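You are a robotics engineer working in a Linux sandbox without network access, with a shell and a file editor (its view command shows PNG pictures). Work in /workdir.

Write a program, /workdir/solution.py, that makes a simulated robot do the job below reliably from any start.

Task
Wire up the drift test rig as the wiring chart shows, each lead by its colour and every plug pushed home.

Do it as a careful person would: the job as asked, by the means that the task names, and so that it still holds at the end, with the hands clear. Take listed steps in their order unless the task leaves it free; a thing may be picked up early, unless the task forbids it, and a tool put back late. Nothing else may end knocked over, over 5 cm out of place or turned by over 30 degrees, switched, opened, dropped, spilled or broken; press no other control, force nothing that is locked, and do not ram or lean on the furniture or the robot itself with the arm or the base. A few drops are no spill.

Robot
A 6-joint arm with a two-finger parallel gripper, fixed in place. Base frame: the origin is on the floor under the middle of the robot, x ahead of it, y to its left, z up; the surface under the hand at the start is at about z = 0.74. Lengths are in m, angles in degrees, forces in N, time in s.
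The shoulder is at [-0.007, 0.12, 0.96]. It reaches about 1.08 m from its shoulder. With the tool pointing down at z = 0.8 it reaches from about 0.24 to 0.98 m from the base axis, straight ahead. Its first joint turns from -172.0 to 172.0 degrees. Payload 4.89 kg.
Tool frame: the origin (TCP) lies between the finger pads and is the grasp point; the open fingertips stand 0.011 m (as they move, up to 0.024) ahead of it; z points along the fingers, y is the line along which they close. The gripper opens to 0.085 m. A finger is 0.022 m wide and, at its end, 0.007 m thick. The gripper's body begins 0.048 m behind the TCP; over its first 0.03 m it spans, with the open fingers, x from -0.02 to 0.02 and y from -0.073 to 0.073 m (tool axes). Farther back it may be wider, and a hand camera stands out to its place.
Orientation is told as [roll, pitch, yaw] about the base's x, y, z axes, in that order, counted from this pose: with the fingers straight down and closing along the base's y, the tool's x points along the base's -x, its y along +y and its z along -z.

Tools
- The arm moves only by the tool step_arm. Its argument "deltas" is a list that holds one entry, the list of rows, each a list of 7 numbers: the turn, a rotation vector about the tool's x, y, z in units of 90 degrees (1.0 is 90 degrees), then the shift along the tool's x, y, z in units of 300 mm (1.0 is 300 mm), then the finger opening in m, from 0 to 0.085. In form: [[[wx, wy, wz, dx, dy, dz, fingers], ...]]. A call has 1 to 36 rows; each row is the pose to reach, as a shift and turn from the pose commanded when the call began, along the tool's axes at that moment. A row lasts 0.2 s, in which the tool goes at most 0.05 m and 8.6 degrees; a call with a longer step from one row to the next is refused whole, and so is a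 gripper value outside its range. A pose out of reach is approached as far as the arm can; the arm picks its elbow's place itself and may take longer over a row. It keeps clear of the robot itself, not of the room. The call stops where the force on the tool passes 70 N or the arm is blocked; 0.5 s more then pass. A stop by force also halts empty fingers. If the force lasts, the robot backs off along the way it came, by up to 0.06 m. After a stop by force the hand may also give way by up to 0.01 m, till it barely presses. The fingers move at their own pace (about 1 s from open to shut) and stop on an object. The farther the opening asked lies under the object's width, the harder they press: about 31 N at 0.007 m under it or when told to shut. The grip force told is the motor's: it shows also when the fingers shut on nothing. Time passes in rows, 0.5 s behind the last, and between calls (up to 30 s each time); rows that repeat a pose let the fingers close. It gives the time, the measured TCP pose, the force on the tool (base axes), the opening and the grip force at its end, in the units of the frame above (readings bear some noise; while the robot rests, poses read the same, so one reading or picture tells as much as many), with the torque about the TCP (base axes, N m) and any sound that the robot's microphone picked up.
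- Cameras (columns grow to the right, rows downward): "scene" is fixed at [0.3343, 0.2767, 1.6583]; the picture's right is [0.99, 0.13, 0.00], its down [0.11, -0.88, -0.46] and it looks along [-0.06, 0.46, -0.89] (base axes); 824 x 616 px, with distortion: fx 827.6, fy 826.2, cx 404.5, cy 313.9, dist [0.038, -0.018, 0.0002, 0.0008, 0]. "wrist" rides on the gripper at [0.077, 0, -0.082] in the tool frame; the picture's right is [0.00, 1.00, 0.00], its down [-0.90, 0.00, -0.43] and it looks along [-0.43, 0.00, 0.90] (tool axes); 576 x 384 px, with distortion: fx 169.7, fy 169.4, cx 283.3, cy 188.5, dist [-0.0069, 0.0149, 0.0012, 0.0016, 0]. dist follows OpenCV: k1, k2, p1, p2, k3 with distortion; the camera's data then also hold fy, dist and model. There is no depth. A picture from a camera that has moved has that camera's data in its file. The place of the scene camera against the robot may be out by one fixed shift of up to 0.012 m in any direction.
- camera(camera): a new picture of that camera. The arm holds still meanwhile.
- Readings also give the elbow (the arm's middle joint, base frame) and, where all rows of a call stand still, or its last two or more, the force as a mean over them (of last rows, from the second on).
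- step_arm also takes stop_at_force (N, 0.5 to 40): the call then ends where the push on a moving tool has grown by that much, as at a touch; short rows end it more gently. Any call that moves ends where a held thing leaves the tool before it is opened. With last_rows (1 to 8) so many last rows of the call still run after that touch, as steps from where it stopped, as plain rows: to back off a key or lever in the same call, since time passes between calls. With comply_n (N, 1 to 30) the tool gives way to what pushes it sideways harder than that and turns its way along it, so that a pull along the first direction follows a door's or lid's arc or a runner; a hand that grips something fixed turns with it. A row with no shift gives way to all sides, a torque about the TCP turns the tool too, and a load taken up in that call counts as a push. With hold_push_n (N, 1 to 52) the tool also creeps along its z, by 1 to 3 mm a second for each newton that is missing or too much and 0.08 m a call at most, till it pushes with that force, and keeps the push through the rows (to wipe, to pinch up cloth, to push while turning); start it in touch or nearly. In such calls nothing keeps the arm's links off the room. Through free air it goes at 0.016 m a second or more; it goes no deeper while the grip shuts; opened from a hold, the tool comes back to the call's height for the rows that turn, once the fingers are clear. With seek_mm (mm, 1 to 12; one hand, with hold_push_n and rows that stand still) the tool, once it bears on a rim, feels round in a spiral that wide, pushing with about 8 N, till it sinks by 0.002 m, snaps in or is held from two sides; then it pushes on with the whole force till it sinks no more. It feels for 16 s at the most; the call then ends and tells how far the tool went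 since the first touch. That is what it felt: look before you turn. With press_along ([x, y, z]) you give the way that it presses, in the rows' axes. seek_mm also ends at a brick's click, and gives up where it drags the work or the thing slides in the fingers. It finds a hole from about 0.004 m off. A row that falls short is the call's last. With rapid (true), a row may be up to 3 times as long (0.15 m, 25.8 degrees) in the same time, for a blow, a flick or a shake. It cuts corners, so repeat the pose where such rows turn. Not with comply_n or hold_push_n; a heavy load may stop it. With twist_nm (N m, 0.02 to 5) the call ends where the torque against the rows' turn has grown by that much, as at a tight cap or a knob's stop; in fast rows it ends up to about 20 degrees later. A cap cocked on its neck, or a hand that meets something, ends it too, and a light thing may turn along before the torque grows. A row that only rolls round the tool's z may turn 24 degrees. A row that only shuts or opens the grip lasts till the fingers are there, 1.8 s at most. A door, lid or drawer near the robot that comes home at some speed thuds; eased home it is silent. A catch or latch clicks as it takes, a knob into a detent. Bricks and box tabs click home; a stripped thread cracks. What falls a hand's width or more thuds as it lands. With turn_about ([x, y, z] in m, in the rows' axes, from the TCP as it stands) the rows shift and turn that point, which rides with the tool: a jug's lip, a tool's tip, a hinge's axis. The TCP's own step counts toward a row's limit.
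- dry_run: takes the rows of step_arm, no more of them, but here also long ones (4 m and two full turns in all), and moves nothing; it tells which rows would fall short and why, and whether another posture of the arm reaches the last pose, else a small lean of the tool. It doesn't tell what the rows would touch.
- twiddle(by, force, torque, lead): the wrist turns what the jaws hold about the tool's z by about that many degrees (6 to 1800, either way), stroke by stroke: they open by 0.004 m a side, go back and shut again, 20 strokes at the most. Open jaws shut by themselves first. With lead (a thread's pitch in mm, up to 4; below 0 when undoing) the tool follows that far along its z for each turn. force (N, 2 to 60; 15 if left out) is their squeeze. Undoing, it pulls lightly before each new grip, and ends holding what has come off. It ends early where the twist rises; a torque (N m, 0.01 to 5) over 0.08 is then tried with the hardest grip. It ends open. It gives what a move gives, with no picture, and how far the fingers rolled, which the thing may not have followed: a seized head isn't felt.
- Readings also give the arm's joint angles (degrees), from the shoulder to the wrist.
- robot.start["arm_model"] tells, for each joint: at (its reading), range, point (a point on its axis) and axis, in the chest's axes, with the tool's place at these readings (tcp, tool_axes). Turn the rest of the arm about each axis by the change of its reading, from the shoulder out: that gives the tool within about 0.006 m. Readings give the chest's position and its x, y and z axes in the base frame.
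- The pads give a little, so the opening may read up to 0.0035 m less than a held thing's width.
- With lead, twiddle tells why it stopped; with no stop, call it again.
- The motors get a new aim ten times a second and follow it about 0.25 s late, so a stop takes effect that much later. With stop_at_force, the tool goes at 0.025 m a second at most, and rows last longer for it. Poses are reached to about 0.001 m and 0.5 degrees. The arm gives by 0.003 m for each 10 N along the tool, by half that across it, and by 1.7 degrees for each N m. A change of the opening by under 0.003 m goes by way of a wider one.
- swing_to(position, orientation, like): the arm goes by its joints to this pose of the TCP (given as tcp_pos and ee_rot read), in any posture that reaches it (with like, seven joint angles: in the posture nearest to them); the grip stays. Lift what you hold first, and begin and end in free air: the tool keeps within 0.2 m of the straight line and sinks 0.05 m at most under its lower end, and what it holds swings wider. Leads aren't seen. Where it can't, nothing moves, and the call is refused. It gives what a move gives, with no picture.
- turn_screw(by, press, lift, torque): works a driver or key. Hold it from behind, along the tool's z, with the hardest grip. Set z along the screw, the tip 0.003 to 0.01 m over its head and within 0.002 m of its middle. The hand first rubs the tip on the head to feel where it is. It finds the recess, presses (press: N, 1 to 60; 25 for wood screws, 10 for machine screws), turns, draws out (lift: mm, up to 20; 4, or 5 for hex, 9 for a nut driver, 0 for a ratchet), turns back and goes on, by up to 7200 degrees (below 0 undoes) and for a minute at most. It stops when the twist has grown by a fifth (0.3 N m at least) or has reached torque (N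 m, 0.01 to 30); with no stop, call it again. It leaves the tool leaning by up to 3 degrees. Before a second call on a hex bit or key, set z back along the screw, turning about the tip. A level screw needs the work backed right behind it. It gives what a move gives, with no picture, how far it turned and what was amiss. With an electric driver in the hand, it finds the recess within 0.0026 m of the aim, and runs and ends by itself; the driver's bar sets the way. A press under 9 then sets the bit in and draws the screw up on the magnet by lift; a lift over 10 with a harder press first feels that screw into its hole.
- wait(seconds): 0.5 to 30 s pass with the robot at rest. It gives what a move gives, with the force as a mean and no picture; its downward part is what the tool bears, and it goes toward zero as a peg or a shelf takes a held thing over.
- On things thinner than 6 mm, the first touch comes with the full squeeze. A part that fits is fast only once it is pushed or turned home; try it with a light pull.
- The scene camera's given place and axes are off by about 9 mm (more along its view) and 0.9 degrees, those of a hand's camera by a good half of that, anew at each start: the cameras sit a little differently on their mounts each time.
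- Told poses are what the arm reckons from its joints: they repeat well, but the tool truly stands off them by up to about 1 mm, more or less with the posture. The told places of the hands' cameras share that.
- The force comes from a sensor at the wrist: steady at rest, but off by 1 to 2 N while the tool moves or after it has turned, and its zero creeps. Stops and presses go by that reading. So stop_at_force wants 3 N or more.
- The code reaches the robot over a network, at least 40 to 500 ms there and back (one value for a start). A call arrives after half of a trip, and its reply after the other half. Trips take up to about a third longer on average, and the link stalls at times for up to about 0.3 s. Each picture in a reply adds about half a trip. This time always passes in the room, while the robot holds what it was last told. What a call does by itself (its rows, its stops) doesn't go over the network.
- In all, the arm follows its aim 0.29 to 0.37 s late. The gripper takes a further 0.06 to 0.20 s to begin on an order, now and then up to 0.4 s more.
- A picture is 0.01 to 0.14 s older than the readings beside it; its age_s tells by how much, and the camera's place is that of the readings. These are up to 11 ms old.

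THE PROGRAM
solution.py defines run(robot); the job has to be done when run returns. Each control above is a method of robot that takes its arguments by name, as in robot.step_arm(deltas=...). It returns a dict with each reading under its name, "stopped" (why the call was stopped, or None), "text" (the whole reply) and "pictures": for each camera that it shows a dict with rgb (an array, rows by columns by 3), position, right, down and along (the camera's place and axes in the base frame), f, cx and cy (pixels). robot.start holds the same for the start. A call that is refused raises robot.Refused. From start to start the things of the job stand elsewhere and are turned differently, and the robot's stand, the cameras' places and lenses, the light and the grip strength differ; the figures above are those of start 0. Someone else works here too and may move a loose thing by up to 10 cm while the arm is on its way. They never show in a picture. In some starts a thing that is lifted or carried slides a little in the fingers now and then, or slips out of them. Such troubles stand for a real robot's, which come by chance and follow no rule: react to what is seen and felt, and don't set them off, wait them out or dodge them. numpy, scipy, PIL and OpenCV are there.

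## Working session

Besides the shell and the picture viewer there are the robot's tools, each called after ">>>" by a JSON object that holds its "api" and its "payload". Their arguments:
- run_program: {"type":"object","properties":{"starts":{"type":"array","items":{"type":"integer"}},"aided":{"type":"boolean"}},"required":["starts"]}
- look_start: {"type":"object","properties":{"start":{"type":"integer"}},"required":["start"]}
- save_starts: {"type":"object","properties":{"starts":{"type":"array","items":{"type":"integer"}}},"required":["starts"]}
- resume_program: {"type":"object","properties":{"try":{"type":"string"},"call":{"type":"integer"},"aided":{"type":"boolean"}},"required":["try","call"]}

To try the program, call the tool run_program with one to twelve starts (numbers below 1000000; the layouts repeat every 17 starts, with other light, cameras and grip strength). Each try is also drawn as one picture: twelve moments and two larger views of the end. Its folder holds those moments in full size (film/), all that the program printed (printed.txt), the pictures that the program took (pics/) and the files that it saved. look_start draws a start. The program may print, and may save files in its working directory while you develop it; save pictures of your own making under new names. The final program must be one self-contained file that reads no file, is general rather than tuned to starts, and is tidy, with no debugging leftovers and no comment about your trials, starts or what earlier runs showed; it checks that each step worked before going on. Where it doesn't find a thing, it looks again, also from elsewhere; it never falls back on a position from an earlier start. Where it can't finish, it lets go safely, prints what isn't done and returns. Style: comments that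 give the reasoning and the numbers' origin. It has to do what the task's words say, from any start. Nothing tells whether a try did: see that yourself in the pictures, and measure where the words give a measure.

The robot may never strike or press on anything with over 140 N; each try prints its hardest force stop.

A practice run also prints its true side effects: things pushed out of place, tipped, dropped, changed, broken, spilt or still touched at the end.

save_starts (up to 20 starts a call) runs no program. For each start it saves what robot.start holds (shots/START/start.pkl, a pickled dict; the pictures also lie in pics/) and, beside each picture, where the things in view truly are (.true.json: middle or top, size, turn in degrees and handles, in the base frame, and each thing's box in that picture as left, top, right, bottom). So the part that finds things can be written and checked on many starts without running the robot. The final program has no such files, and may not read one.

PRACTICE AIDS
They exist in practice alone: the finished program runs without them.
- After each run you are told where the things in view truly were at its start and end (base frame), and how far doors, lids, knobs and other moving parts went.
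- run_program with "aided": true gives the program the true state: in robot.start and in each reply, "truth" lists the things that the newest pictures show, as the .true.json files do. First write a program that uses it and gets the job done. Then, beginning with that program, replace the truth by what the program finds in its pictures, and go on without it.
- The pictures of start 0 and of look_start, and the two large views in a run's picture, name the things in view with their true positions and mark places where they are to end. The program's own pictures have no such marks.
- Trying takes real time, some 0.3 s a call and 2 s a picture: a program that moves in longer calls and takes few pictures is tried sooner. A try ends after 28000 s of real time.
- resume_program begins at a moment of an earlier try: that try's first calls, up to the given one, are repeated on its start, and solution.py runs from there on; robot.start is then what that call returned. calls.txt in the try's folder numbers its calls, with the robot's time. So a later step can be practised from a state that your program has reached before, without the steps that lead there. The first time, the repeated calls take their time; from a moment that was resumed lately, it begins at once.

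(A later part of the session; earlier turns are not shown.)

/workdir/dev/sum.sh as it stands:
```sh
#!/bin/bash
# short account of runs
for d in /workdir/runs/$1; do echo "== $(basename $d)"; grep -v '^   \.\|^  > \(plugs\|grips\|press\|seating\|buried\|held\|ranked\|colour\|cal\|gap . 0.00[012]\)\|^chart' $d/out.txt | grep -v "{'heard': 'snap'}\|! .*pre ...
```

>>> {"api": "run_program", "payload": {"starts": [200,201,202,203,204,205,206,207,208,209,210,211]}}

```text
start 200: the program ran to its end; ended at 428 s after 271 calls; force stops 0; side effects: none; picture: runs/023_start200/film.png
truly, at the start (base frame, m): red lead middle [0.41, 0.511, 0.743]; red plug middle [0.455, 0.57, 0.746], turned -54.0 degrees; red plug middle [0.48, 0.532, 0.746], turned -55.0 degrees; yellow lead middle [0.57, 0.4, 0.743]; yellow plug middle [0.604, 0.467, 0.746], turned -45.0 degrees; yellow plug middle [0.636, 0.434, 0.746], turned -45.0 degrees; blue lead middle [0.395, 0.576, 0.743]; blue plug middle [0.389, 0.65, 0.746], turned -14.0 degrees; blue plug middle [0.434, 0.64, 0.746], turned -13.0 degrees; black lead middle [0.528, 0.441, 0.743]; black plug middle [0.533, 0.513, 0.746], turned -22.0 degrees; black plug middle [0.575, 0.496, 0.746], turned -22.0 degrees; blue mailer left inner wall middle [0.712, 0.357, 0.741], turned to -0.0 degrees (shut 90.0, open 0.0); blue mailer left front ear middle [0.718, 0.231, 0.741], turned to -0.0 degrees (shut 90.0, open 0.0); blue mailer left wall top middle [0.739, 0.33, 0.741], turned to -0.0 degrees (shut 90.0, open 0.0); blue mailer left outer wall middle [0.767, 0.303, 0.741], turned to -0.0 degrees (shut 90.0, open 0.0)
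truly, at the end (base frame, m): red lead middle [0.517, 0.699, 0.864]; red plug middle [0.544, 0.665, 0.796], turned 136.0 degrees; red plug middle [0.483, 0.726, 0.796], turned 134.0 degrees; yellow lead middle [0.542, 0.672, 0.865]; yellow plug middle [0.57, 0.639, 0.796], turned 136.0 degrees; yellow plug middle [0.509, 0.701, 0.796], turned 135.0 degrees; blue lead middle [0.632, 0.586, 0.864]; blue plug middle [0.66, 0.549, 0.796], turned 135.0 degrees; blue plug middle [0.596, 0.614, 0.796], turned 137.0 degrees; black lead middle [0.665, 0.551, 0.862]; black plug middle [0.702, 0.508, 0.798], turned 134.0 degrees; black plug middle [0.621, 0.588, 0.798], turned 136.0 degrees; blue mailer left inner wall middle [0.712, 0.357, 0.741], turned to -0.0 degrees (shut 90.0, open 0.0); blue mailer left wall top middle [0.739, 0.33, 0.741], turned to -0.0 degrees (shut 90.0, open 0.0); blue mailer left outer wall middle [0.767, 0.303, 0.741], turned to -0.0 degrees (shut 90.0, open 0.0); wiring chart middle [0.704, 0.805, 0.873], turned -41.0 degrees
truly, parts that move: blue mailer left inner wall turns from 90 (shut) to 0 (open) degrees: -0 at the start, -0 to -0 on the way, -0 at the end; blue mailer left front ear turns from 90 (shut) to 0 (open) degrees: -0 at the start, -0 to -0 on the way, -0 at the end; blue mailer left wall top turns from 90 (shut) to 0 (open) degrees: -0 at the start, -0 to -0 on the way, -0 at the end; blue mailer left outer wall turns from 90 (shut) to 0 (open) degrees: -0 at the start, -0 to -0 on the way, -0 at the end; blue mailer left back ear turns from 90 (shut) to 0 (open) degrees: 0 at the start, 0 to 0 on the way, 0 at the end; blue mailer left lid wing turns from 90 (shut) to 0 (open) degrees: 0 at the start, 0 to 0 on the way,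 0 at the end

start 201: the program ran to its end; ended at 458 s after 273 calls; force stops 0; side effects: none; picture: runs/023_start201/film.png
truly, at the start (base frame, m): red lead middle [0.424, 0.567, 0.743]; red plug middle [0.464, 0.631, 0.746], turned -50.0 degrees; red plug middle [0.494, 0.596, 0.746], turned -50.0 degrees; yellow lead middle [0.542, 0.476, 0.743]; yellow plug middle [0.595, 0.53, 0.746], turned -62.0 degrees; yellow plug middle [0.616, 0.489, 0.746], turned -62.0 degrees; blue lead middle [0.345, 0.605, 0.743]; blue plug middle [0.385, 0.668, 0.746], turned -50.0 degrees; blue plug middle [0.415, 0.633, 0.746], turned -50.0 degrees; black lead middle [0.491, 0.515, 0.743]; black plug middle [0.527, 0.579, 0.746], turned -48.0 degrees; black plug middle [0.558, 0.544, 0.746], turned -48.0 degrees; blue mailer left front ear middle [0.717, 0.301, 0.741], turned to -0.0 degrees (shut 90.0, open 0.0); blue mailer front wall middle [0.793, 0.225, 0.741], turned to 0.0 degrees (shut 90.0, open 0.0)
truly, at the end (base frame, m): red lead middle [0.517, 0.77, 0.864]; red plug middle [0.544, 0.736, 0.796], turned 135.0 degrees; red plug middle [0.483, 0.797, 0.796], turned 136.0 degrees; yellow lead middle [0.542, 0.743, 0.865]; yellow plug middle [0.57, 0.71, 0.796], turned 137.0 degrees; yellow plug middle [0.508, 0.772, 0.796], turned 135.0 degrees; blue lead middle [0.632, 0.656, 0.864]; blue plug middle [0.66, 0.62, 0.796], turned 135.0 degrees; blue plug middle [0.595, 0.685, 0.796], turned 137.0 degrees; black lead middle [0.664, 0.621, 0.862]; black plug middle [0.701, 0.578, 0.798], turned 135.0 degrees; black plug middle [0.621, 0.659, 0.798], turned 135.0 degrees; blue mailer left inner wall middle [0.712, 0.428, 0.741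], turned to -0.0 degrees (shut 90.0, open 0.0); blue mailer left wall top middle [0.739, 0.401, 0.741], turned to -0.0 degrees (shut 90.0, open 0.0); blue mailer left outer wall middle [0.766, 0.374, 0.741], turned to -0.0 degrees (shut 90.0, open 0.0); blue mailer left front ear middle [0.717, 0.301, 0.741], turned to -0.0 degrees (shut 90.0, open 0.0)
truly, parts that move: blue mailer left front ear turns from 90 (shut) to 0 (open) degrees: -0 at the start, -0 to -0 on the way, -0 at the end; blue mailer front wall turns from 90 (shut) to 0 (open) degrees: 0 at the start, 0 to 0 on the way, 0 at the end; blue mailer left inner wall turns from 90 (shut) to 0 (open) degrees: -0 at the start, -0 to -0 on the way, -0 at the end; blue mailer left wall top turns from 90 (shut) to 0 (open) degrees: -0 at the start, -0 to -0 on the way, -0 at the end; blue mailer left outer wall turns from 90 (shut) to 0 (open) degrees: -0 at the start, -0 to -0 on the way, -0 at the end; blue mailer left back ear turns from 90 (shut) to 0 (open) degrees: 0 at the start, 0 to 0 on the way, 0 at the end; door lever turns from 0 (shut) to 40 (open) degrees: -0 at the start, -0 to -0 on the way, -0 at the end

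start 202: the program ran to its end; ended at 585 s after 331 calls; force stops 0; side effects: none; picture: runs/023_start202/film.png
truly, at the start (base frame, m): red lead middle [0.367, 0.706, 0.743]; red plug middle [0.419, 0.76, 0.746], turned -62.0 degrees; red plug middle [0.441, 0.719, 0.746], turned -62.0 degrees; yellow lead middle [0.521, 0.53, 0.743]; yellow plug middle [0.534, 0.604, 0.746], turned -27.0 degrees; yellow plug middle [0.575, 0.583, 0.746], turned -27.0 degrees; blue lead middle [0.259, 0.732, 0.743]; blue plug middle [0.312, 0.785, 0.746], turned -63.0 degrees; blue plug middle [0.333, 0.744, 0.746], turned -63.0 degrees; black lead middle [0.456, 0.612, 0.743]; black plug middle [0.481, 0.681, 0.746], turned -39.0 degrees; black plug middle [0.517, 0.652, 0.746], turned -39.0 degrees; door lever middle [-0.024, 0.785, 1.021], turned to -0.0 degrees (shut 0.0, open 40.0); door middle [-0.228, 0.581, 0.999], turned to 0.0 degrees (shut 0.0, open 100.0)
truly, at the end (base frame, m): red lead middle [0.433, 0.832, 0.862]; red plug middle [0.474, 0.806, 0.796], turned 135.0 degrees; red plug middle [0.412, 0.868, 0.796], turned 135.0 degrees; yellow lead middle [0.472, 0.817, 0.864]; yellow plug middle [0.499, 0.781, 0.796], turned 134.0 degrees; yellow plug middle [0.438, 0.842, 0.796], turned 135.0 degrees; blue lead middle [0.562, 0.728, 0.863]; blue plug middle [0.589, 0.691, 0.796], turned 136.0 degrees; blue plug middle [0.525, 0.755, 0.796], turned 135.0 degrees; black lead middle [0.594, 0.693, 0.862]; black plug middle [0.631, 0.649, 0.798], turned 135.0 degrees; black plug middle [0.55, 0.73, 0.798], turned 135.0 degrees; blue mailer left inner wall middle [0.642, 0.498, 0.741], turned to -0.0 degrees (shut 90.0, open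 0.0); blue mailer left wall top middle [0.668, 0.472, 0.741], turned to -0.0 degrees (shut 90.0, open 0.0); wiring chart middle [0.619, 0.936, 0.873], turned -46.0 degrees; blue mailer left outer wall middle [0.696, 0.444, 0.741], turned to -0.0 degrees (shut 90.0, open 0.0)
truly, parts that move: door lever turns from 0 (shut) to 40 (open) degrees: -0 at the start, -0 to -0 on the way, -0 at the end; door turns from 0 (shut) to 100 (open) degrees: 0 at the start, 0 to 0 on the way, 0 at the end; blue mailer left inner wall turns from 90 (shut) to 0 (open) degrees: -0 at the start, -0 to -0 on the way, -0 at the end; blue mailer left wall top turns from 90 (shut) to 0 (open) degrees: -0 at the start, -0 to -0 on the way, -0 at the end; blue mailer left outer wall turns from 90 (shut) to 0 (open) degrees: -0 at the start, -0 to -0 on the way, -0 at the end; blue mailer left front ear turns from 90 (shut) to 0 (open) degrees: -0 at the start, -0 to -0 on the way, -0 at the end; blue mailer left lid wing turns from 90 (shut) to 0 (open) degrees: 0 at the start, 0 to 0 on the way, 0 at the end; blue mailer left back ear turns from 90 (shut) to 0 (open) degrees: 0 at the start, 0 to 0 on the way, 0 at the end

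start 203: the program ran to its end; ended at 652 s after 321 calls; force stops 0; side effects: none; picture: runs/023_start203/film.png
truly, at the start (base frame, m): red lead middle [0.379, 0.53, 0.743]; red plug middle [0.409, 0.598, 0.746], turned -41.0 degrees; red plug middle [0.443, 0.568, 0.746], turned -41.0 degrees; yellow lead middle [0.519, 0.405, 0.743]; yellow plug middle [0.544, 0.476, 0.746], turned -38.0 degrees; yellow plug middle [0.581, 0.447, 0.746], turned -38.0 degrees; blue lead middle [0.275, 0.643, 0.743]; blue plug middle [0.306, 0.711, 0.746], turned -42.0 degrees; blue plug middle [0.34, 0.68, 0.746], turned -42.0 degrees; black lead middle [0.402, 0.447, 0.743]; black plug middle [0.447, 0.504, 0.746], turned -57.0 degrees; black plug middle [0.472, 0.466, 0.746], turned -57.0 degrees; blue mailer left front ear middle [0.647, 0.231, 0.741], turned to -0.0 degrees (shut 90.0, open 0.0); blue mailer left inner wall middle [0.642, 0.357, 0.741], turned to -0.0 degrees (shut 90.0, open 0.0); blue mailer left wall top middle [0.668, 0.33, 0.741], turned to -0.0 degrees (shut 90.0, open 0.0); blue mailer left outer wall middle [0.696, 0.303, 0.741], turned to -0.0 degrees (shut 90.0, open 0.0)
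truly, at the end (base frame, m): red lead middle [0.446, 0.698, 0.864]; red plug middle [0.474, 0.665, 0.796], turned 135.0 degrees; red plug middle [0.412, 0.726, 0.796], turned 135.0 degrees; yellow lead middle [0.473, 0.675, 0.864]; yellow plug middle [0.499, 0.639, 0.796], turned 135.0 degrees; yellow plug middle [0.438, 0.701, 0.796], turned 135.0 degrees; blue lead middle [0.559, 0.585, 0.864]; blue plug middle [0.589, 0.549, 0.796], turned 135.0 degrees; blue plug middle [0.525, 0.614, 0.796], turned 135.0 degrees; black lead middle [0.596, 0.553, 0.861]; black plug middle [0.631, 0.508, 0.798], turned 136.0 degrees; black plug middle [0.55, 0.589, 0.798], turned 135.0 degrees; blue mailer left inner wall middle [0.642, 0.357, 0.741], turned to -0.0 degrees (shut 90.0, open 0.0); blue mailer left wall top middle [0.668, 0.33, 0.741], turned to -0.0 degrees (shut 90.0, open 0.0); blue mailer left outer wall middle [0.696, 0.303, 0.741], turned to -0.0 degrees (shut 90.0, open 0.0); blue mailer left front ear middle [0.647, 0.231, 0.741], turned to -0.0 degrees (shut 90.0, open 0.0)
truly, parts that move: blue mailer left front ear turns from 90 (shut) to 0 (open) degrees: -0 at the start, -0 to -0 on the way, -0 at the end; blue mailer left inner wall turns from 90 (shut) to 0 (open) degrees: -0 at the start, -0 to -0 on the way, -0 at the end; blue mailer left wall top turns from 90 (shut) to 0 (open) degrees: -0 at the start, -0 to -0 on the way, -0 at the end; blue mailer left outer wall turns from 90 (shut) to 0 (open) degrees: -0 at the start, -0 to -0 on the way, -0 at the end; door lever turns from 0 (shut) to 40 (open) degrees: -0 at the start, -0 to -0 on the way, -0 at the end; blue mailer left back ear turns from 90 (shut) to 0 (open) degrees: 0 at the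 start, 0 to 0 on the way, 0 at the end; blue mailer left lid wing turns from 90 (shut) to 0 (open) degrees: 0 at the start, 0 to 0 on the way, 0 at the end

start 204: the program ran to its end; ended at 481 s after 271 calls; force stops 0; side effects: none; picture: runs/023_start204/film.png
truly, at the start (base frame, m): red lead middle [0.238, 0.657, 0.744]; red plug middle [0.283, 0.717, 0.747], turned -56.0 degrees; red plug middle [0.314, 0.672, 0.746], turned -61.0 degrees; yellow lead middle [0.391, 0.518, 0.743]; yellow plug middle [0.433, 0.581, 0.746], turned -52.0 degrees; yellow plug middle [0.461, 0.545, 0.746], turned -52.0 degrees; blue lead middle [0.218, 0.703, 0.745]; blue plug middle [0.227, 0.779, 0.746], turned -24.0 degrees; blue plug middle [0.267, 0.756, 0.746], turned -24.0 degrees; black lead middle [0.288, 0.577, 0.743]; black plug middle [0.333, 0.634, 0.746], turned -57.0 degrees; black plug middle [0.358, 0.596, 0.746], turned -57.0 degrees; blue mailer left front ear middle [0.541, 0.337, 0.741], turned to -0.0 degrees (shut 90.0, open 0.0); blue mailer left wall top middle [0.562, 0.436, 0.741], turned to -0.0 degrees (shut 90.0, open 0.0); blue mailer left inner wall middle [0.535, 0.463, 0.741], turned to -0.0 degrees (shut 90.0, open 0.0); blue mailer left outer wall middle [0.59, 0.409, 0.741], turned to -0.0 degrees (shut 90.0, open 0.0)
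truly, at the end (base frame, m): red lead middle [0.339, 0.804, 0.864]; red plug middle [0.368, 0.771, 0.796], turned 135.0 degrees; red plug middle [0.306, 0.832, 0.796], turned 135.0 degrees; yellow lead middle [0.366, 0.781, 0.864]; yellow plug middle [0.393, 0.745, 0.796], turned 135.0 degrees; yellow plug middle [0.332, 0.807, 0.796], turned 135.0 degrees; blue lead middle [0.453, 0.691, 0.864]; blue plug middle [0.483, 0.656, 0.796], turned 134.0 degrees; blue plug middle [0.418, 0.72, 0.796], turned 134.0 degrees; black lead middle [0.489, 0.659, 0.862]; black plug middle [0.525, 0.614, 0.798], turned 136.0 degrees; black plug middle [0.444, 0.694, 0.798], turned 135.0 degrees; blue mailer left inner wall middle [0.535, 0.463, 0.741], turned to -0.0 degrees (shut 90.0, open 0.0); blue mailer left wall top middle [0.562, 0.436, 0.741], turned to -0.0 degrees (shut 90.0, open 0.0); blue mailer left outer wall middle [0.59, 0.409, 0.741], turned to -0.0 degrees (shut 90.0, open 0.0); wiring chart middle [0.534, 0.906, 0.873], turned -43.0 degrees
truly, parts that move: blue mailer left front ear turns from 90 (shut) to 0 (open) degrees: -0 at the start, -0 to -0 on the way, -0 at the end; blue mailer left wall top turns from 90 (shut) to 0 (open) degrees: -0 at the start, -0 to -0 on the way, -0 at the end; blue mailer left inner wall turns from 90 (shut) to 0 (open) degrees: -0 at the start, -0 to -0 on the way, -0 at the end; blue mailer left outer wall turns from 90 (shut) to 0 (open) degrees: -0 at the start, -0 to -0 on the way, -0 at the end; door lever turns from 0 (shut) to 40 (open) degrees: -0 at the start, -0 to -0 on the way, -0 at the end; blue mailer left back ear turns from 90 (shut) to 0 (open) degrees: 0 at the start, 0 to 0 on the way, 0 at the end

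start 205: the program ran to its end; ended at 491 s after 283 calls; force stops 0; side effects: none; picture: runs/023_start205/film.png
truly, at the start (base frame, m): red lead middle [0.411, 0.664, 0.743]; red plug middle [0.463, 0.718, 0.746], turned -62.0 degrees; red plug middle [0.484, 0.677, 0.746], turned -62.0 degrees; yellow lead middle [0.527, 0.517, 0.743]; yellow plug middle [0.564, 0.582, 0.746], turned -47.0 degrees; yellow plug middle [0.595, 0.548, 0.746], turned -47.0 degrees; blue lead middle [0.325, 0.753, 0.743]; blue plug middle [0.378, 0.805, 0.746], turned -64.0 degrees; blue plug middle [0.399, 0.763, 0.746], turned -64.0 degrees; black lead middle [0.47, 0.586, 0.743]; black plug middle [0.506, 0.65, 0.746], turned -48.0 degrees; black plug middle [0.537, 0.615, 0.746], turned -48.0 degrees; blue mailer left front ear middle [0.682, 0.337, 0.741], turned to -0.0 degrees (shut 90.0, open 0.0); blue mailer front wall middle [0.757, 0.26, 0.741], turned to 0.0 degrees (shut 90.0, open 0.0); blue mailer right front ear middle [0.834, 0.185, 0.741], turned to -0.0 degrees (shut 90.0, open 0.0); blue mailer left outer wall middle [0.731, 0.409, 0.741], turned to -0.0 degrees (shut 90.0, open 0.0)
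truly, at the end (base frame, m): red lead middle [0.482, 0.806, 0.864]; red plug middle [0.509, 0.771, 0.796], turned 135.0 degrees; red plug middle [0.448, 0.832, 0.796], turned 134.0 degrees; yellow lead middle [0.507, 0.779, 0.865]; yellow plug middle [0.535, 0.745, 0.796], turned 134.0 degrees; yellow plug middle [0.473, 0.807, 0.796], turned 134.0 degrees; blue lead middle [0.596, 0.692, 0.863]; blue plug middle [0.624, 0.656, 0.796], turned 135.0 degrees; blue plug middle [0.56, 0.72, 0.796], turned 135.0 degrees; black lead middle [0.629, 0.658, 0.862]; black plug middle [0.666, 0.614, 0.798], turned 134.0 degrees; black plug middle [0.585, 0.695, 0.798], turned 134.0 degrees; blue mailer left inner wall middle [0.677, 0.463, 0.741], turned to -0.0 degrees (shut 90.0, open 0.0); blue mailer left wall top middle [0.704, 0.436, 0.741], turned to -0.0 degrees (shut 90.0, open 0.0); blue mailer left outer wall middle [0.731, 0.409, 0.741], turned to -0.0 degrees (shut 90.0, open 0.0); wiring chart middle [0.676, 0.905, 0.873], turned -45.0 degrees
truly, parts that move: blue mailer left front ear turns from 90 (shut) to 0 (open) degrees: -0 at the start, -0 to -0 on the way, -0 at the end; blue mailer front wall turns from 90 (shut) to 0 (open) degrees: 0 at the start, 0 to 0 on the way, 0 at the end; blue mailer right front ear turns from 90 (shut) to 0 (open) degrees: -0 at the start, -0 to -0 on the way, -0 at the end; blue mailer left outer wall turns from 90 (shut) to 0 (open) degrees: -0 at the start, -0 to -0 on the way, -0 at the end; blue mailer left inner wall turns from 90 (shut) to 0 (open) degrees: -0 at the start, -0 to -0 on the way, -0 at the end; blue mailer left wall top turns from 90 (shut) to 0 (open) degrees: -0 at the start, -0 to -0 on the way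, -0 at the end; door lever turns from 0 (shut) to 40 (open) degrees: -0 at the start, -0 to -0 on the way, -0 at the end; blue mailer left back ear turns from 90 (shut) to 0 (open) degrees: 0 at the start, 0 to 0 on the way, 0 at the end

start 206: the program ran to its end; ended at 492 s after 292 calls; force stops 0; side effects: none; picture: runs/023_start206/film.png
truly, at the start (base frame, m): red lead middle [0.318, 0.569, 0.743]; red plug middle [0.353, 0.634, 0.746], turned -46.0 degrees; red plug middle [0.385, 0.601, 0.746], turned -46.0 degrees; yellow lead middle [0.421, 0.396, 0.743]; yellow plug middle [0.444, 0.467, 0.746], turned -36.0 degrees; yellow plug middle [0.481, 0.44, 0.746], turned -36.0 degrees; blue lead middle [0.261, 0.606, 0.743]; blue plug middle [0.269, 0.68, 0.746], turned -24.0 degrees; blue plug middle [0.311, 0.662, 0.746], turned -24.0 degrees; black lead middle [0.386, 0.517, 0.743]; black plug middle [0.42, 0.581, 0.746], turned -46.0 degrees; black plug middle [0.452, 0.548, 0.746], turned -46.0 degrees; door lever middle [-0.059, 0.679, 1.021], turned to -0.0 degrees (shut 0.0, open 40.0)
truly, at the end (base frame, m): red lead middle [0.412, 0.735, 0.864]; red plug middle [0.438, 0.7, 0.796], turned 136.0 degrees; red plug middle [0.377, 0.762, 0.796], turned 136.0 degrees; yellow lead middle [0.437, 0.708, 0.865]; yellow plug middle [0.464, 0.675, 0.796], turned 135.0 degrees; yellow plug middle [0.402, 0.736, 0.796], turned 135.0 degrees; blue lead middle [0.526, 0.621, 0.864]; blue plug middle [0.554, 0.585, 0.796], turned 135.0 degrees; blue plug middle [0.489, 0.649, 0.796], turned 135.0 degrees; black lead middle [0.558, 0.586, 0.862]; black plug middle [0.595, 0.543, 0.798], turned 136.0 degrees; black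 plug middle [0.515, 0.623, 0.798], turned 136.0 degrees; blue mailer left inner wall middle [0.606, 0.392, 0.741], turned to -0.0 degrees (shut 90.0, open 0.0); blue mailer left wall top middle [0.633, 0.365, 0.741], turned to -0.0 degrees (shut 90.0, open 0.0); blue mailer left outer wall middle [0.66, 0.338, 0.741], turned to -0.0 degrees (shut 90.0, open 0.0); blue mailer left front ear middle [0.611, 0.266, 0.741], turned to -0.0 degrees (shut 90.0, open 0.0)
truly, parts that move: door lever turns from 0 (shut) to 40 (open) degrees: -0 at the start, -0 to -0 on the way, -0 at the end; blue mailer left inner wall turns from 90 (shut) to 0 (open) degrees: -0 at the start, -0 to -0 on the way, -0 at the end; blue mailer left wall top turns from 90 (shut) to 0 (open) degrees: -0 at the start, -0 to -0 on the way, -0 at the end; blue mailer left outer wall turns from 90 (shut) to 0 (open) degrees: -0 at the start, -0 to -0 on the way, -0 at the end; blue mailer left back ear turns from 90 (shut) to 0 (open) degrees: 0 at the start, 0 to 0 on the way, 0 at the end; blue mailer left lid wing turns from 90 (shut) to 0 (open) degrees: 0 at the start, 0 to 0 on the way, 0 at the end; blue mailer left front ear turns from 90 (shut) to 0 (open) degrees: -0 at the start, -0 to -0 on the way, -0 at the end; blue mailer lid turns from 90 (shut) to 0 (open) degrees: -0 at the start, -0 to -0 on the way, -0 at the end

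start 207: the program ran to its end; ended at 554 s after 307 calls; force stops 0; side effects: none; picture: runs/023_start207/film.png
truly, at the start (base frame, m): red lead middle [0.252, 0.541, 0.743]; red plug middle [0.29, 0.605, 0.746], turned -48.0 degrees; red plug middle [0.321, 0.57, 0.746], turned -48.0 degrees; yellow lead middle [0.368, 0.38, 0.743]; yellow plug middle [0.364, 0.455, 0.746], turned -15.0 degrees; yellow plug middle [0.409, 0.443, 0.746], turned -15.0 degrees; blue lead middle [0.19, 0.603, 0.743]; blue plug middle [0.2, 0.677, 0.746], turned -26.0 degrees; blue plug middle [0.241, 0.657, 0.746], turned -25.0 degrees; black lead middle [0.381, 0.489, 0.743]; black plug middle [0.413, 0.542, 0.746], turned -32.0 degrees; black plug middle [0.451, 0.517, 0.746], turned -32.0 degrees; blue mailer left inner wall middle [0.535, 0.392, 0.741], turned to -0.0 degrees (shut 90.0, open 0.0); blue mailer left front ear middle [0.541, 0.266, 0.741], turned to -0.0 degrees (shut 90.0, open 0.0); blue mailer left wall top middle [0.562, 0.366, 0.741], turned to -0.0 degrees (shut 90.0, open 0.0); blue mailer left outer wall middle [0.59, 0.338, 0.741], turned to -0.0 degrees (shut 90.0, open 0.0)
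truly, at the end (base frame, m): red lead middle [0.341, 0.735, 0.864]; red plug middle [0.368, 0.7, 0.796], turned 135.0 degrees; red plug middle [0.306, 0.762, 0.796], turned 134.0 degrees; yellow lead middle [0.366, 0.709, 0.865]; yellow plug middle [0.393, 0.675, 0.796], turned 135.0 degrees; yellow plug middle [0.332, 0.736, 0.796], turned 134.0 degrees; blue lead middle [0.454, 0.621, 0.864]; blue plug middle [0.483, 0.585, 0.796], turned 135.0 degrees; blue plug middle [0.419, 0.649, 0.796], turned 134.0 degrees; black lead middle [0.491, 0.579, 0.86]; black plug middle [0.524, 0.543, 0.798], turned 135.0 degrees; black plug middle [0.444, 0.624, 0.798], turned 134.0 degrees; blue mailer left inner wall middle [0.535, 0.392, 0.741], turned to -0.0 degrees (shut 90.0, open 0.0); blue mailer left wall top middle [0.562, 0.366, 0.741], turned to -0.0 degrees (shut 90.0, open 0.0); blue mailer left outer wall middle [0.59, 0.338, 0.741], turned to -0.0 degrees (shut 90.0, open 0.0); blue mailer left front ear middle [0.541, 0.266, 0.741], turned to -0.0 degrees (shut 90.0, open 0.0)
truly, parts that move: blue mailer left inner wall turns from 90 (shut) to 0 (open) degrees: -0 at the start, -0 to -0 on the way, -0 at the end; blue mailer left front ear turns from 90 (shut) to 0 (open) degrees: -0 at the start, -0 to -0 on the way, -0 at the end; blue mailer left wall top turns from 90 (shut) to 0 (open) degrees: -0 at the start, -0 to -0 on the way, -0 at the end; blue mailer left outer wall turns from 90 (shut) to 0 (open) degrees: -0 at the start, -0 to -0 on the way, -0 at the end; blue mailer left back ear turns from 90 (shut) to 0 (open) degrees: 0 at the start, 0 to 0 on the way, 0 at the end; door lever turns from 0 (shut) to 40 (open) degrees: -0 at the start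, -0 to -0 on the way, -0 at the end; blue mailer left lid wing turns from 90 (shut) to 0 (open) degrees: 0 at the start, 0 to 0 on the way, 0 at the end; blue mailer lid turns from 90 (shut) to 0 (open) degrees: -0 at the start, -0 to -0 on the way, -0 at the end

start 208: the program ran to its end; ended at 487 s after 274 calls; force stops 0; side effects: none; picture: runs/023_start208/film.png
truly, at the start (base frame, m): red lead middle [0.443, 0.567, 0.743]; red plug middle [0.5, 0.614, 0.746], turned -68.0 degrees; red plug middle [0.518, 0.572, 0.746], turned -68.0 degrees; yellow lead middle [0.599, 0.451, 0.743]; yellow plug middle [0.648, 0.508, 0.746], turned -59.0 degrees; yellow plug middle [0.672, 0.468, 0.746], turned -59.0 degrees; blue lead middle [0.37, 0.691, 0.743]; blue plug middle [0.429, 0.736, 0.746], turned -71.0 degrees; blue plug middle [0.444, 0.692, 0.746], turned -71.0 degrees; black lead middle [0.518, 0.479, 0.743]; black plug middle [0.551, 0.544, 0.746], turned -45.0 degrees; black plug middle [0.584, 0.511, 0.746], turned -45.0 degrees
truly, at the end (base frame, m): red lead middle [0.553, 0.735, 0.864]; red plug middle [0.58, 0.7, 0.796], turned 135.0 degrees; red plug middle [0.518, 0.762, 0.796], turned 135.0 degrees; yellow lead middle [0.577, 0.708, 0.865]; yellow plug middle [0.605, 0.675, 0.796], turned 135.0 degrees; yellow plug middle [0.544, 0.736, 0.796], turned 135.0 degrees; blue lead middle [0.667, 0.621, 0.863]; blue plug middle [0.695, 0.585, 0.796], turned 135.0 degrees; blue plug middle [0.631, 0.649, 0.796], turned 135.0 degrees; black lead middle [0.699, 0.586, 0.862]; black plug middle [0.737, 0.543, 0.798], turned 136.0 degrees; black plug middle [0.656, 0.624, 0.798], turned 135.0 degrees; blue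 mailer left inner wall middle [0.748, 0.392, 0.741], turned to -0.0 degrees (shut 90.0, open 0.0); blue mailer left wall top middle [0.774, 0.366, 0.741], turned to -0.0 degrees (shut 90.0, open 0.0); blue mailer left outer wall middle [0.802, 0.338, 0.741], turned to -0.0 degrees (shut 90.0, open 0.0); blue mailer left front ear middle [0.753, 0.266, 0.741], turned to -0.0 degrees (shut 90.0, open 0.0)
truly, parts that move: blue mailer left inner wall turns from 90 (shut) to 0 (open) degrees: -0 at the start, -0 to -0 on the way, -0 at the end; blue mailer left wall top turns from 90 (shut) to 0 (open) degrees: -0 at the start, -0 to -0 on the way, -0 at the end; blue mailer left outer wall turns from 90 (shut) to 0 (open) degrees: -0 at the start, -0 to -0 on the way, -0 at the end; door lever turns from 0 (shut) to 40 (open) degrees: -0 at the start, -0 to -0 on the way, -0 at the end; blue mailer left front ear turns from 90 (shut) to 0 (open) degrees: -0 at the start, -0 to -0 on the way, -0 at the end; blue mailer left back ear turns from 90 (shut) to 0 (open) degrees: 0 at the start, 0 to 0 on the way, 0 at the end

start 209: the program ran to its end; ended at 486 s after 279 calls; force stops 0; side effects: none; picture: runs/023_start209/film.png
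truly, at the start (base frame, m): red lead middle [0.422, 0.516, 0.743]; red plug middle [0.456, 0.582, 0.746], turned -45.0 degrees; red plug middle [0.489, 0.549, 0.746], turned -45.0 degrees; yellow lead middle [0.604, 0.401, 0.743]; yellow plug middle [0.63, 0.471, 0.746], turned -39.0 degrees; yellow plug middle [0.666, 0.442, 0.746], turned -39.0 degrees; blue lead middle [0.375, 0.609, 0.743]; blue plug middle [0.409, 0.675, 0.746], turned -45.0 degrees; blue plug middle [0.442, 0.642, 0.746], turned -45.0 degrees; black lead middle [0.494, 0.493, 0.743]; black plug middle [0.535, 0.554, 0.746], turned -53.0 degrees; black plug middle [0.563, 0.517, 0.746], turned -53.0 degrees; door lever middle [0.047, 0.644, 1.021], turned to -0.0 degrees (shut 0.0, open 40.0)
truly, at the end (base frame, m): red lead middle [0.517, 0.699, 0.864]; red plug middle [0.544, 0.665, 0.796], turned 134.0 degrees; red plug middle [0.483, 0.726, 0.796], turned 135.0 degrees; yellow lead middle [0.544, 0.675, 0.864]; yellow plug middle [0.57, 0.639, 0.796], turned 135.0 degrees; yellow plug middle [0.508, 0.701, 0.796], turned 135.0 degrees; blue lead middle [0.631, 0.586, 0.864]; blue plug middle [0.66, 0.55, 0.796], turned 135.0 degrees; blue plug middle [0.595, 0.614, 0.796], turned 134.0 degrees; black lead middle [0.664, 0.551, 0.862]; black plug middle [0.701, 0.508, 0.798], turned 135.0 degrees; black plug middle [0.621, 0.588, 0.798], turned 134.0 degrees; blue mailer left inner wall middle [0.712, 0.357, 0.741], turned to -0.0 degrees (shut 90.0, open 0.0); blue mailer left wall top middle [0.739, 0.33, 0.741], turned to -0.0 degrees (shut 90.0, open 0.0); blue mailer left outer wall middle [0.766, 0.303, 0.741], turned to -0.0 degrees (shut 90.0, open 0.0); wiring chart middle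 [0.687, 0.807, 0.873], turned -45.0 degrees
truly, parts that move: door lever turns from 0 (shut) to 40 (open) degrees: -0 at the start, -0 to -0 on the way, -0 at the end; blue mailer left inner wall turns from 90 (shut) to 0 (open) degrees: -0 at the start, -0 to -0 on the way, -0 at the end; blue mailer left wall top turns from 90 (shut) to 0 (open) degrees: -0 at the start, -0 to -0 on the way, -0 at the end; blue mailer left outer wall turns from 90 (shut) to 0 (open) degrees: -0 at the start, -0 to -0 on the way, -0 at the end; blue mailer left front ear turns from 90 (shut) to 0 (open) degrees: -0 at the start, -0 to -0 on the way, -0 at the end; blue mailer left back ear turns from 90 (shut) to 0 (open) degrees: 0 at the start, 0 to 0 on the way, 0 at the end; blue mailer left lid wing turns from 90 (shut) to 0 (open) degrees: 0 at the start, 0 to 0 on the way, 0 at the end; blue mailer lid turns from 90 (shut) to 0 (open) degrees: -0 at the start, -0 to -0 on the way, -0 at the end

start 210: the program ran to its end; ended at 453 s after 277 calls; force stops 0; side effects: none; picture: runs/023_start210/film.png
truly, at the start (base frame, m): red lead middle [0.296, 0.611, 0.743]; red plug middle [0.325, 0.68, 0.746], turned -40.0 degrees; red plug middle [0.36, 0.65, 0.746], turned -40.0 degrees; yellow lead middle [0.434, 0.413, 0.743]; yellow plug middle [0.424, 0.487, 0.746], turned -10.0 degrees; yellow plug middle [0.469, 0.479, 0.746], turned -10.0 degrees; blue lead middle [0.204, 0.65, 0.743]; blue plug middle [0.229, 0.72, 0.746], turned -38.0 degrees; blue plug middle [0.265, 0.692, 0.746], turned -38.0 degrees; black lead middle [0.353, 0.52, 0.743]; black plug middle [0.359, 0.592, 0.746], turned -23.0 degrees; black plug middle [0.401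, 0.574, 0.746], turned -23.0 degrees; blue mailer left inner wall middle [0.571, 0.428, 0.741], turned to -0.0 degrees (shut 90.0, open 0.0); blue mailer left wall top middle [0.598, 0.401, 0.741], turned to -0.0 degrees (shut 90.0, open 0.0); blue mailer left front ear middle [0.576, 0.301, 0.741], turned to -0.0 degrees (shut 90.0, open 0.0); blue mailer left outer wall middle [0.625, 0.373, 0.741], turned to -0.0 degrees (shut 90.0, open 0.0)
truly, at the end (base frame, m): red lead middle [0.376, 0.771, 0.864]; red plug middle [0.403, 0.736, 0.796], turned 135.0 degrees; red plug middle [0.342, 0.797, 0.796], turned 135.0 degrees; yellow lead middle [0.401, 0.745, 0.865]; yellow plug middle [0.428, 0.71, 0.796], turned 135.0 degrees; yellow plug middle [0.367, 0.772, 0.796], turned 135.0 degrees; blue lead middle [0.49, 0.657, 0.864]; blue plug middle [0.518, 0.62, 0.796], turned 136.0 degrees; blue plug middle [0.454, 0.685, 0.796], turned 135.0 degrees; black lead middle [0.523, 0.622, 0.862]; black plug middle [0.56, 0.579, 0.798], turned 135.0 degrees; black plug middle [0.48, 0.659, 0.798], turned 135.0 degrees; blue mailer left inner wall middle [0.571, 0.428, 0.741], turned to -0.0 degrees (shut 90.0, open 0.0); blue mailer left wall top middle [0.598, 0.401, 0.741], turned to -0.0 degrees (shut 90.0, open 0.0); blue mailer left outer wall middle [0.625, 0.373, 0.741], turned to -0.0 degrees (shut 90.0, open 0.0); blue mailer left front ear middle [0.576, 0.301, 0.741], turned to -0.0 degrees (shut 90.0, open 0.0)
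truly, parts that move: blue mailer left inner wall turns from 90 (shut) to 0 (open) degrees: -0 at the start, -0 to -0 on the way, -0 at the end; blue mailer left wall top turns from 90 (shut) to 0 (open) degrees: -0 at the start, -0 to -0 on the way, -0 at the end; blue mailer left front ear turns from 90 (shut) to 0 (open) degrees: -0 at the start, -0 to -0 on the way, -0 at the end; blue mailer left outer wall turns from 90 (shut) to 0 (open) degrees: -0 at the start, -0 to -0 on the way, -0 at the end; blue mailer left back ear turns from 90 (shut) to 0 (open) degrees: 0 at the start, 0 to 0 on the way, 0 at the end; door lever turns from 0 (shut) to 40 (open) degrees: -0 at the start, -0 to -0 on the way, -0 at the end

start 211: the program ran to its end; ended at 550 s after 273 calls; force stops 0; side effects: none; picture: runs/023_start211/film.png
truly, at the start (base frame, m): red lead middle [0.392, 0.568, 0.743]; red plug middle [0.433, 0.63, 0.746], turned -51.0 degrees; red plug middle [0.462, 0.594, 0.746], turned -51.0 degrees; yellow lead middle [0.548, 0.41, 0.743]; yellow plug middle [0.568, 0.482, 0.746], turned -34.0 degrees; yellow plug middle [0.606, 0.457, 0.746], turned -34.0 degrees; blue lead middle [0.329, 0.634, 0.743]; blue plug middle [0.365, 0.699, 0.746], turned -47.0 degrees; blue plug middle [0.396, 0.666, 0.746], turned -47.0 degrees; black lead middle [0.448, 0.497, 0.743]; black plug middle [0.484, 0.56, 0.746], turned -48.0 degrees; black plug middle [0.515, 0.526, 0.746], turned -48.0 degrees; door lever middle [0.012, 0.679, 1.021], turned to -0.0 degrees (shut 0.0, open 40.0); door middle [-0.192, 0.475, 0.999], turned to 0.0 degrees (shut 0.0, open 100.0)
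truly, at the end (base frame, m): red lead middle [0.483, 0.735, 0.864]; red plug middle [0.509, 0.7, 0.796], turned 136.0 degrees; red plug middle [0.448, 0.762, 0.796], turned 137.0 degrees; yellow lead middle [0.507, 0.709, 0.865]; yellow plug middle [0.535, 0.675, 0.796], turned 135.0 degrees; yellow plug middle [0.473, 0.736, 0.796], turned 135.0 degrees; blue lead middle [0.597, 0.621, 0.864]; blue plug middle [0.624, 0.585, 0.796], turned 135.0 degrees; blue plug middle [0.56, 0.649, 0.796], turned 136.0 degrees; black lead middle [0.629, 0.586, 0.862]; black plug middle [0.666, 0.543, 0.798], turned 136.0 degrees; black plug middle [0.586, 0.624, 0.798], turned 135.0 degrees; blue mailer left inner wall middle [0.677, 0.392, 0.741], turned to -0.0 degrees (shut 90.0, open 0.0); blue mailer left wall top middle [0.704, 0.365, 0.741], turned to -0.0 degrees (shut 90.0, open 0.0); blue mailer left outer wall middle [0.731, 0.338, 0.741], turned to -0.0 degrees (shut 90.0, open 0.0); wiring chart middle [0.66, 0.845, 0.873], turned -47.0 degrees
truly, parts that move: door lever turns from 0 (shut) to 40 (open) degrees: -0 at the start, -0 to -0 on the way, -0 at the end; door turns from 0 (shut) to 100 (open) degrees: 0 at the start, 0 to 0 on the way, 0 at the end; blue mailer left inner wall turns from 90 (shut) to 0 (open) degrees: -0 at the start, -0 to -0 on the way, -0 at the end; blue mailer left wall top turns from 90 (shut) to 0 (open) degrees: -0 at the start, -0 to -0 on the way, -0 at the end; blue mailer left outer wall turns from 90 (shut) to 0 (open) degrees: -0 at the start, -0 to -0 on the way, -0 at the end; blue mailer left front ear turns from 90 (shut) to 0 (open) degrees: -0 at the start, -0 to -0 on the way, -0 at the end; blue mailer left back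 ear turns from 90 (shut) to 0 (open) degrees: 0 at the start, 0 to 0 on the way, 0 at the end
```

```bash
cd /workdir && dev/sum.sh '023*' 170
```

```text
== 023_start200
 hov; OK red L 1;  hov; OK red X;  hov; OK yellow Y;  hov; OK yellow L 2;  hov; OK blue OUT;  hov; OK blue L 3;  hov; OK black PS 5 V;  hov; OK black L 5 V; 
done: all eight plugs are home, as the chart shows
real 551 cpu 37
== 023_start201
 hov; OK blue OUT;  hov; OK blue L 3;  hov; OK red L 1;  hov; OK red X;  hov; OK yellow Y;  hov; OK yellow L 2;  hov; OK black L 5 V;  hov; OK black PS 5 V; 
done: all eight plugs are home, as the chart shows
real 579 cpu 36
== 023_start202
 hov;  hovC; 
trying again: the red plug does not snap into L 1
  ! #52 put_down<free_hand F[1.2, 0.0, 2.9] w0.012 the force on the tool changed by as much as was ask 
 hov;  hov;  hov;  hov; OK yellow L 2;  hov; OK yellow Y;  hov; OK blue OUT;  hov; OK blue L 3;  hov; OK red X;  hov; OK red L 1;  hov; OK black L 5 V;  hov; OK black PS 5 V; 
done: all eight plugs are home, as the chart shows
real 731 cpu 43
== 023_start203
 hov; OK yellow L 2;  hov; OK yellow Y; 
  ! #95 move<carry F[1.1, 1.3, -0.8] w0.0 the held thing left the tool; the commanded pose is  
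trying again: the blue plug has left the fingers
 hov; OK red X;  hov; OK red L 1; 
trying again: what the fingers hold doesn't look blue
 hov; OK black PS 5 V;  hov; OK black L 5 V;  hov; OK blue OUT;  hov; OK blue L 3; 
done: all eight plugs are home, as the chart shows
real 747 cpu 50
== 023_start204
 hov; OK yellow L 2;  hov; OK yellow Y;  hov; OK black PS 5 V;  hov; OK black L 5 V;  hov; OK blue OUT;  hov; OK blue L 3;  hov; OK red L 1;  hov; OK red X; 
done: all eight plugs are home, as the chart shows
real 620 cpu 39
== 023_start205
 hov; OK red L 1;  hov; OK red X;  hov; OK blue OUT;  hov; OK blue L 3;  hov;  hov; OK yellow Y;  hov; OK yellow L 2;  hov; OK black PS 5 V;  hov; OK black L 5 V; 
done: all eight plugs are home, as the chart shows
real 622 cpu 37
== 023_start206
 hov; OK red L 1;  hov;  hov;  hov;  hov;  hov; OK red X;  hov; OK yellow Y;  hov;  hov; OK yellow L 2;  hov; OK blue L 3;  hov; OK blue OUT;  hov; OK black PS 5 V;  hov; OK black L 5 V; 
done: all eight plugs are home, as the chart shows
real 632 cpu 38
== 023_start207
 hov; OK red L 1;  hov; OK red X;  hov; OK yellow Y;  hov; OK yellow L 2;  hov; OK blue OUT;  hov; OK blue L 3;  hov; OK black PS 5 V;  hov;  hovC; 
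trying again: the black plug does not snap into L 5 V
 hov; OK black L 5 V; 
done: all eight plugs are home, as the chart shows
real 710 cpu 43
== 023_start208
 hov; OK red L 1;  hov; OK red X;  hov; OK blue L 3;  hov; OK blue OUT;  hov; OK yellow Y;  hov; OK yellow L 2;  hov; OK black L 5 V;  hov; OK black PS 5 V; 
done: all eight plugs are home, as the chart shows
real 600 cpu 37
== 023_start209
 hov; OK yellow L 2;  hov; OK yellow Y;  hov; OK blue OUT;  hov; OK blue L 3;  hov;  hov;  hov; OK red X;  hov; OK red L 1;  hov; OK black PS 5 V;  hov; OK black L 5 V; 
done: all eight plugs are home, as the chart shows
real 625 cpu 38
== 023_start210
 hov; OK blue OUT;  hov; OK blue L 3;  hov; OK red L 1;  hov; OK red X;  hov; OK yellow L 2;  hov; OK yellow Y;  hov; OK black L 5 V;  hov; OK black PS 5 V; 
done: all eight plugs are home, as the chart shows
real 593 cpu 39
== 023_start211
 hov; OK red L 1;  hov; OK red X;  hov; OK yellow L 2;  hov; OK yellow Y;  hov; OK blue OUT;  hov; OK blue L 3;  hov; OK black L 5 V;  hov; OK black PS 5 V; 
done: all eight plugs are home, as the chart shows
real 643 cpu 38
```

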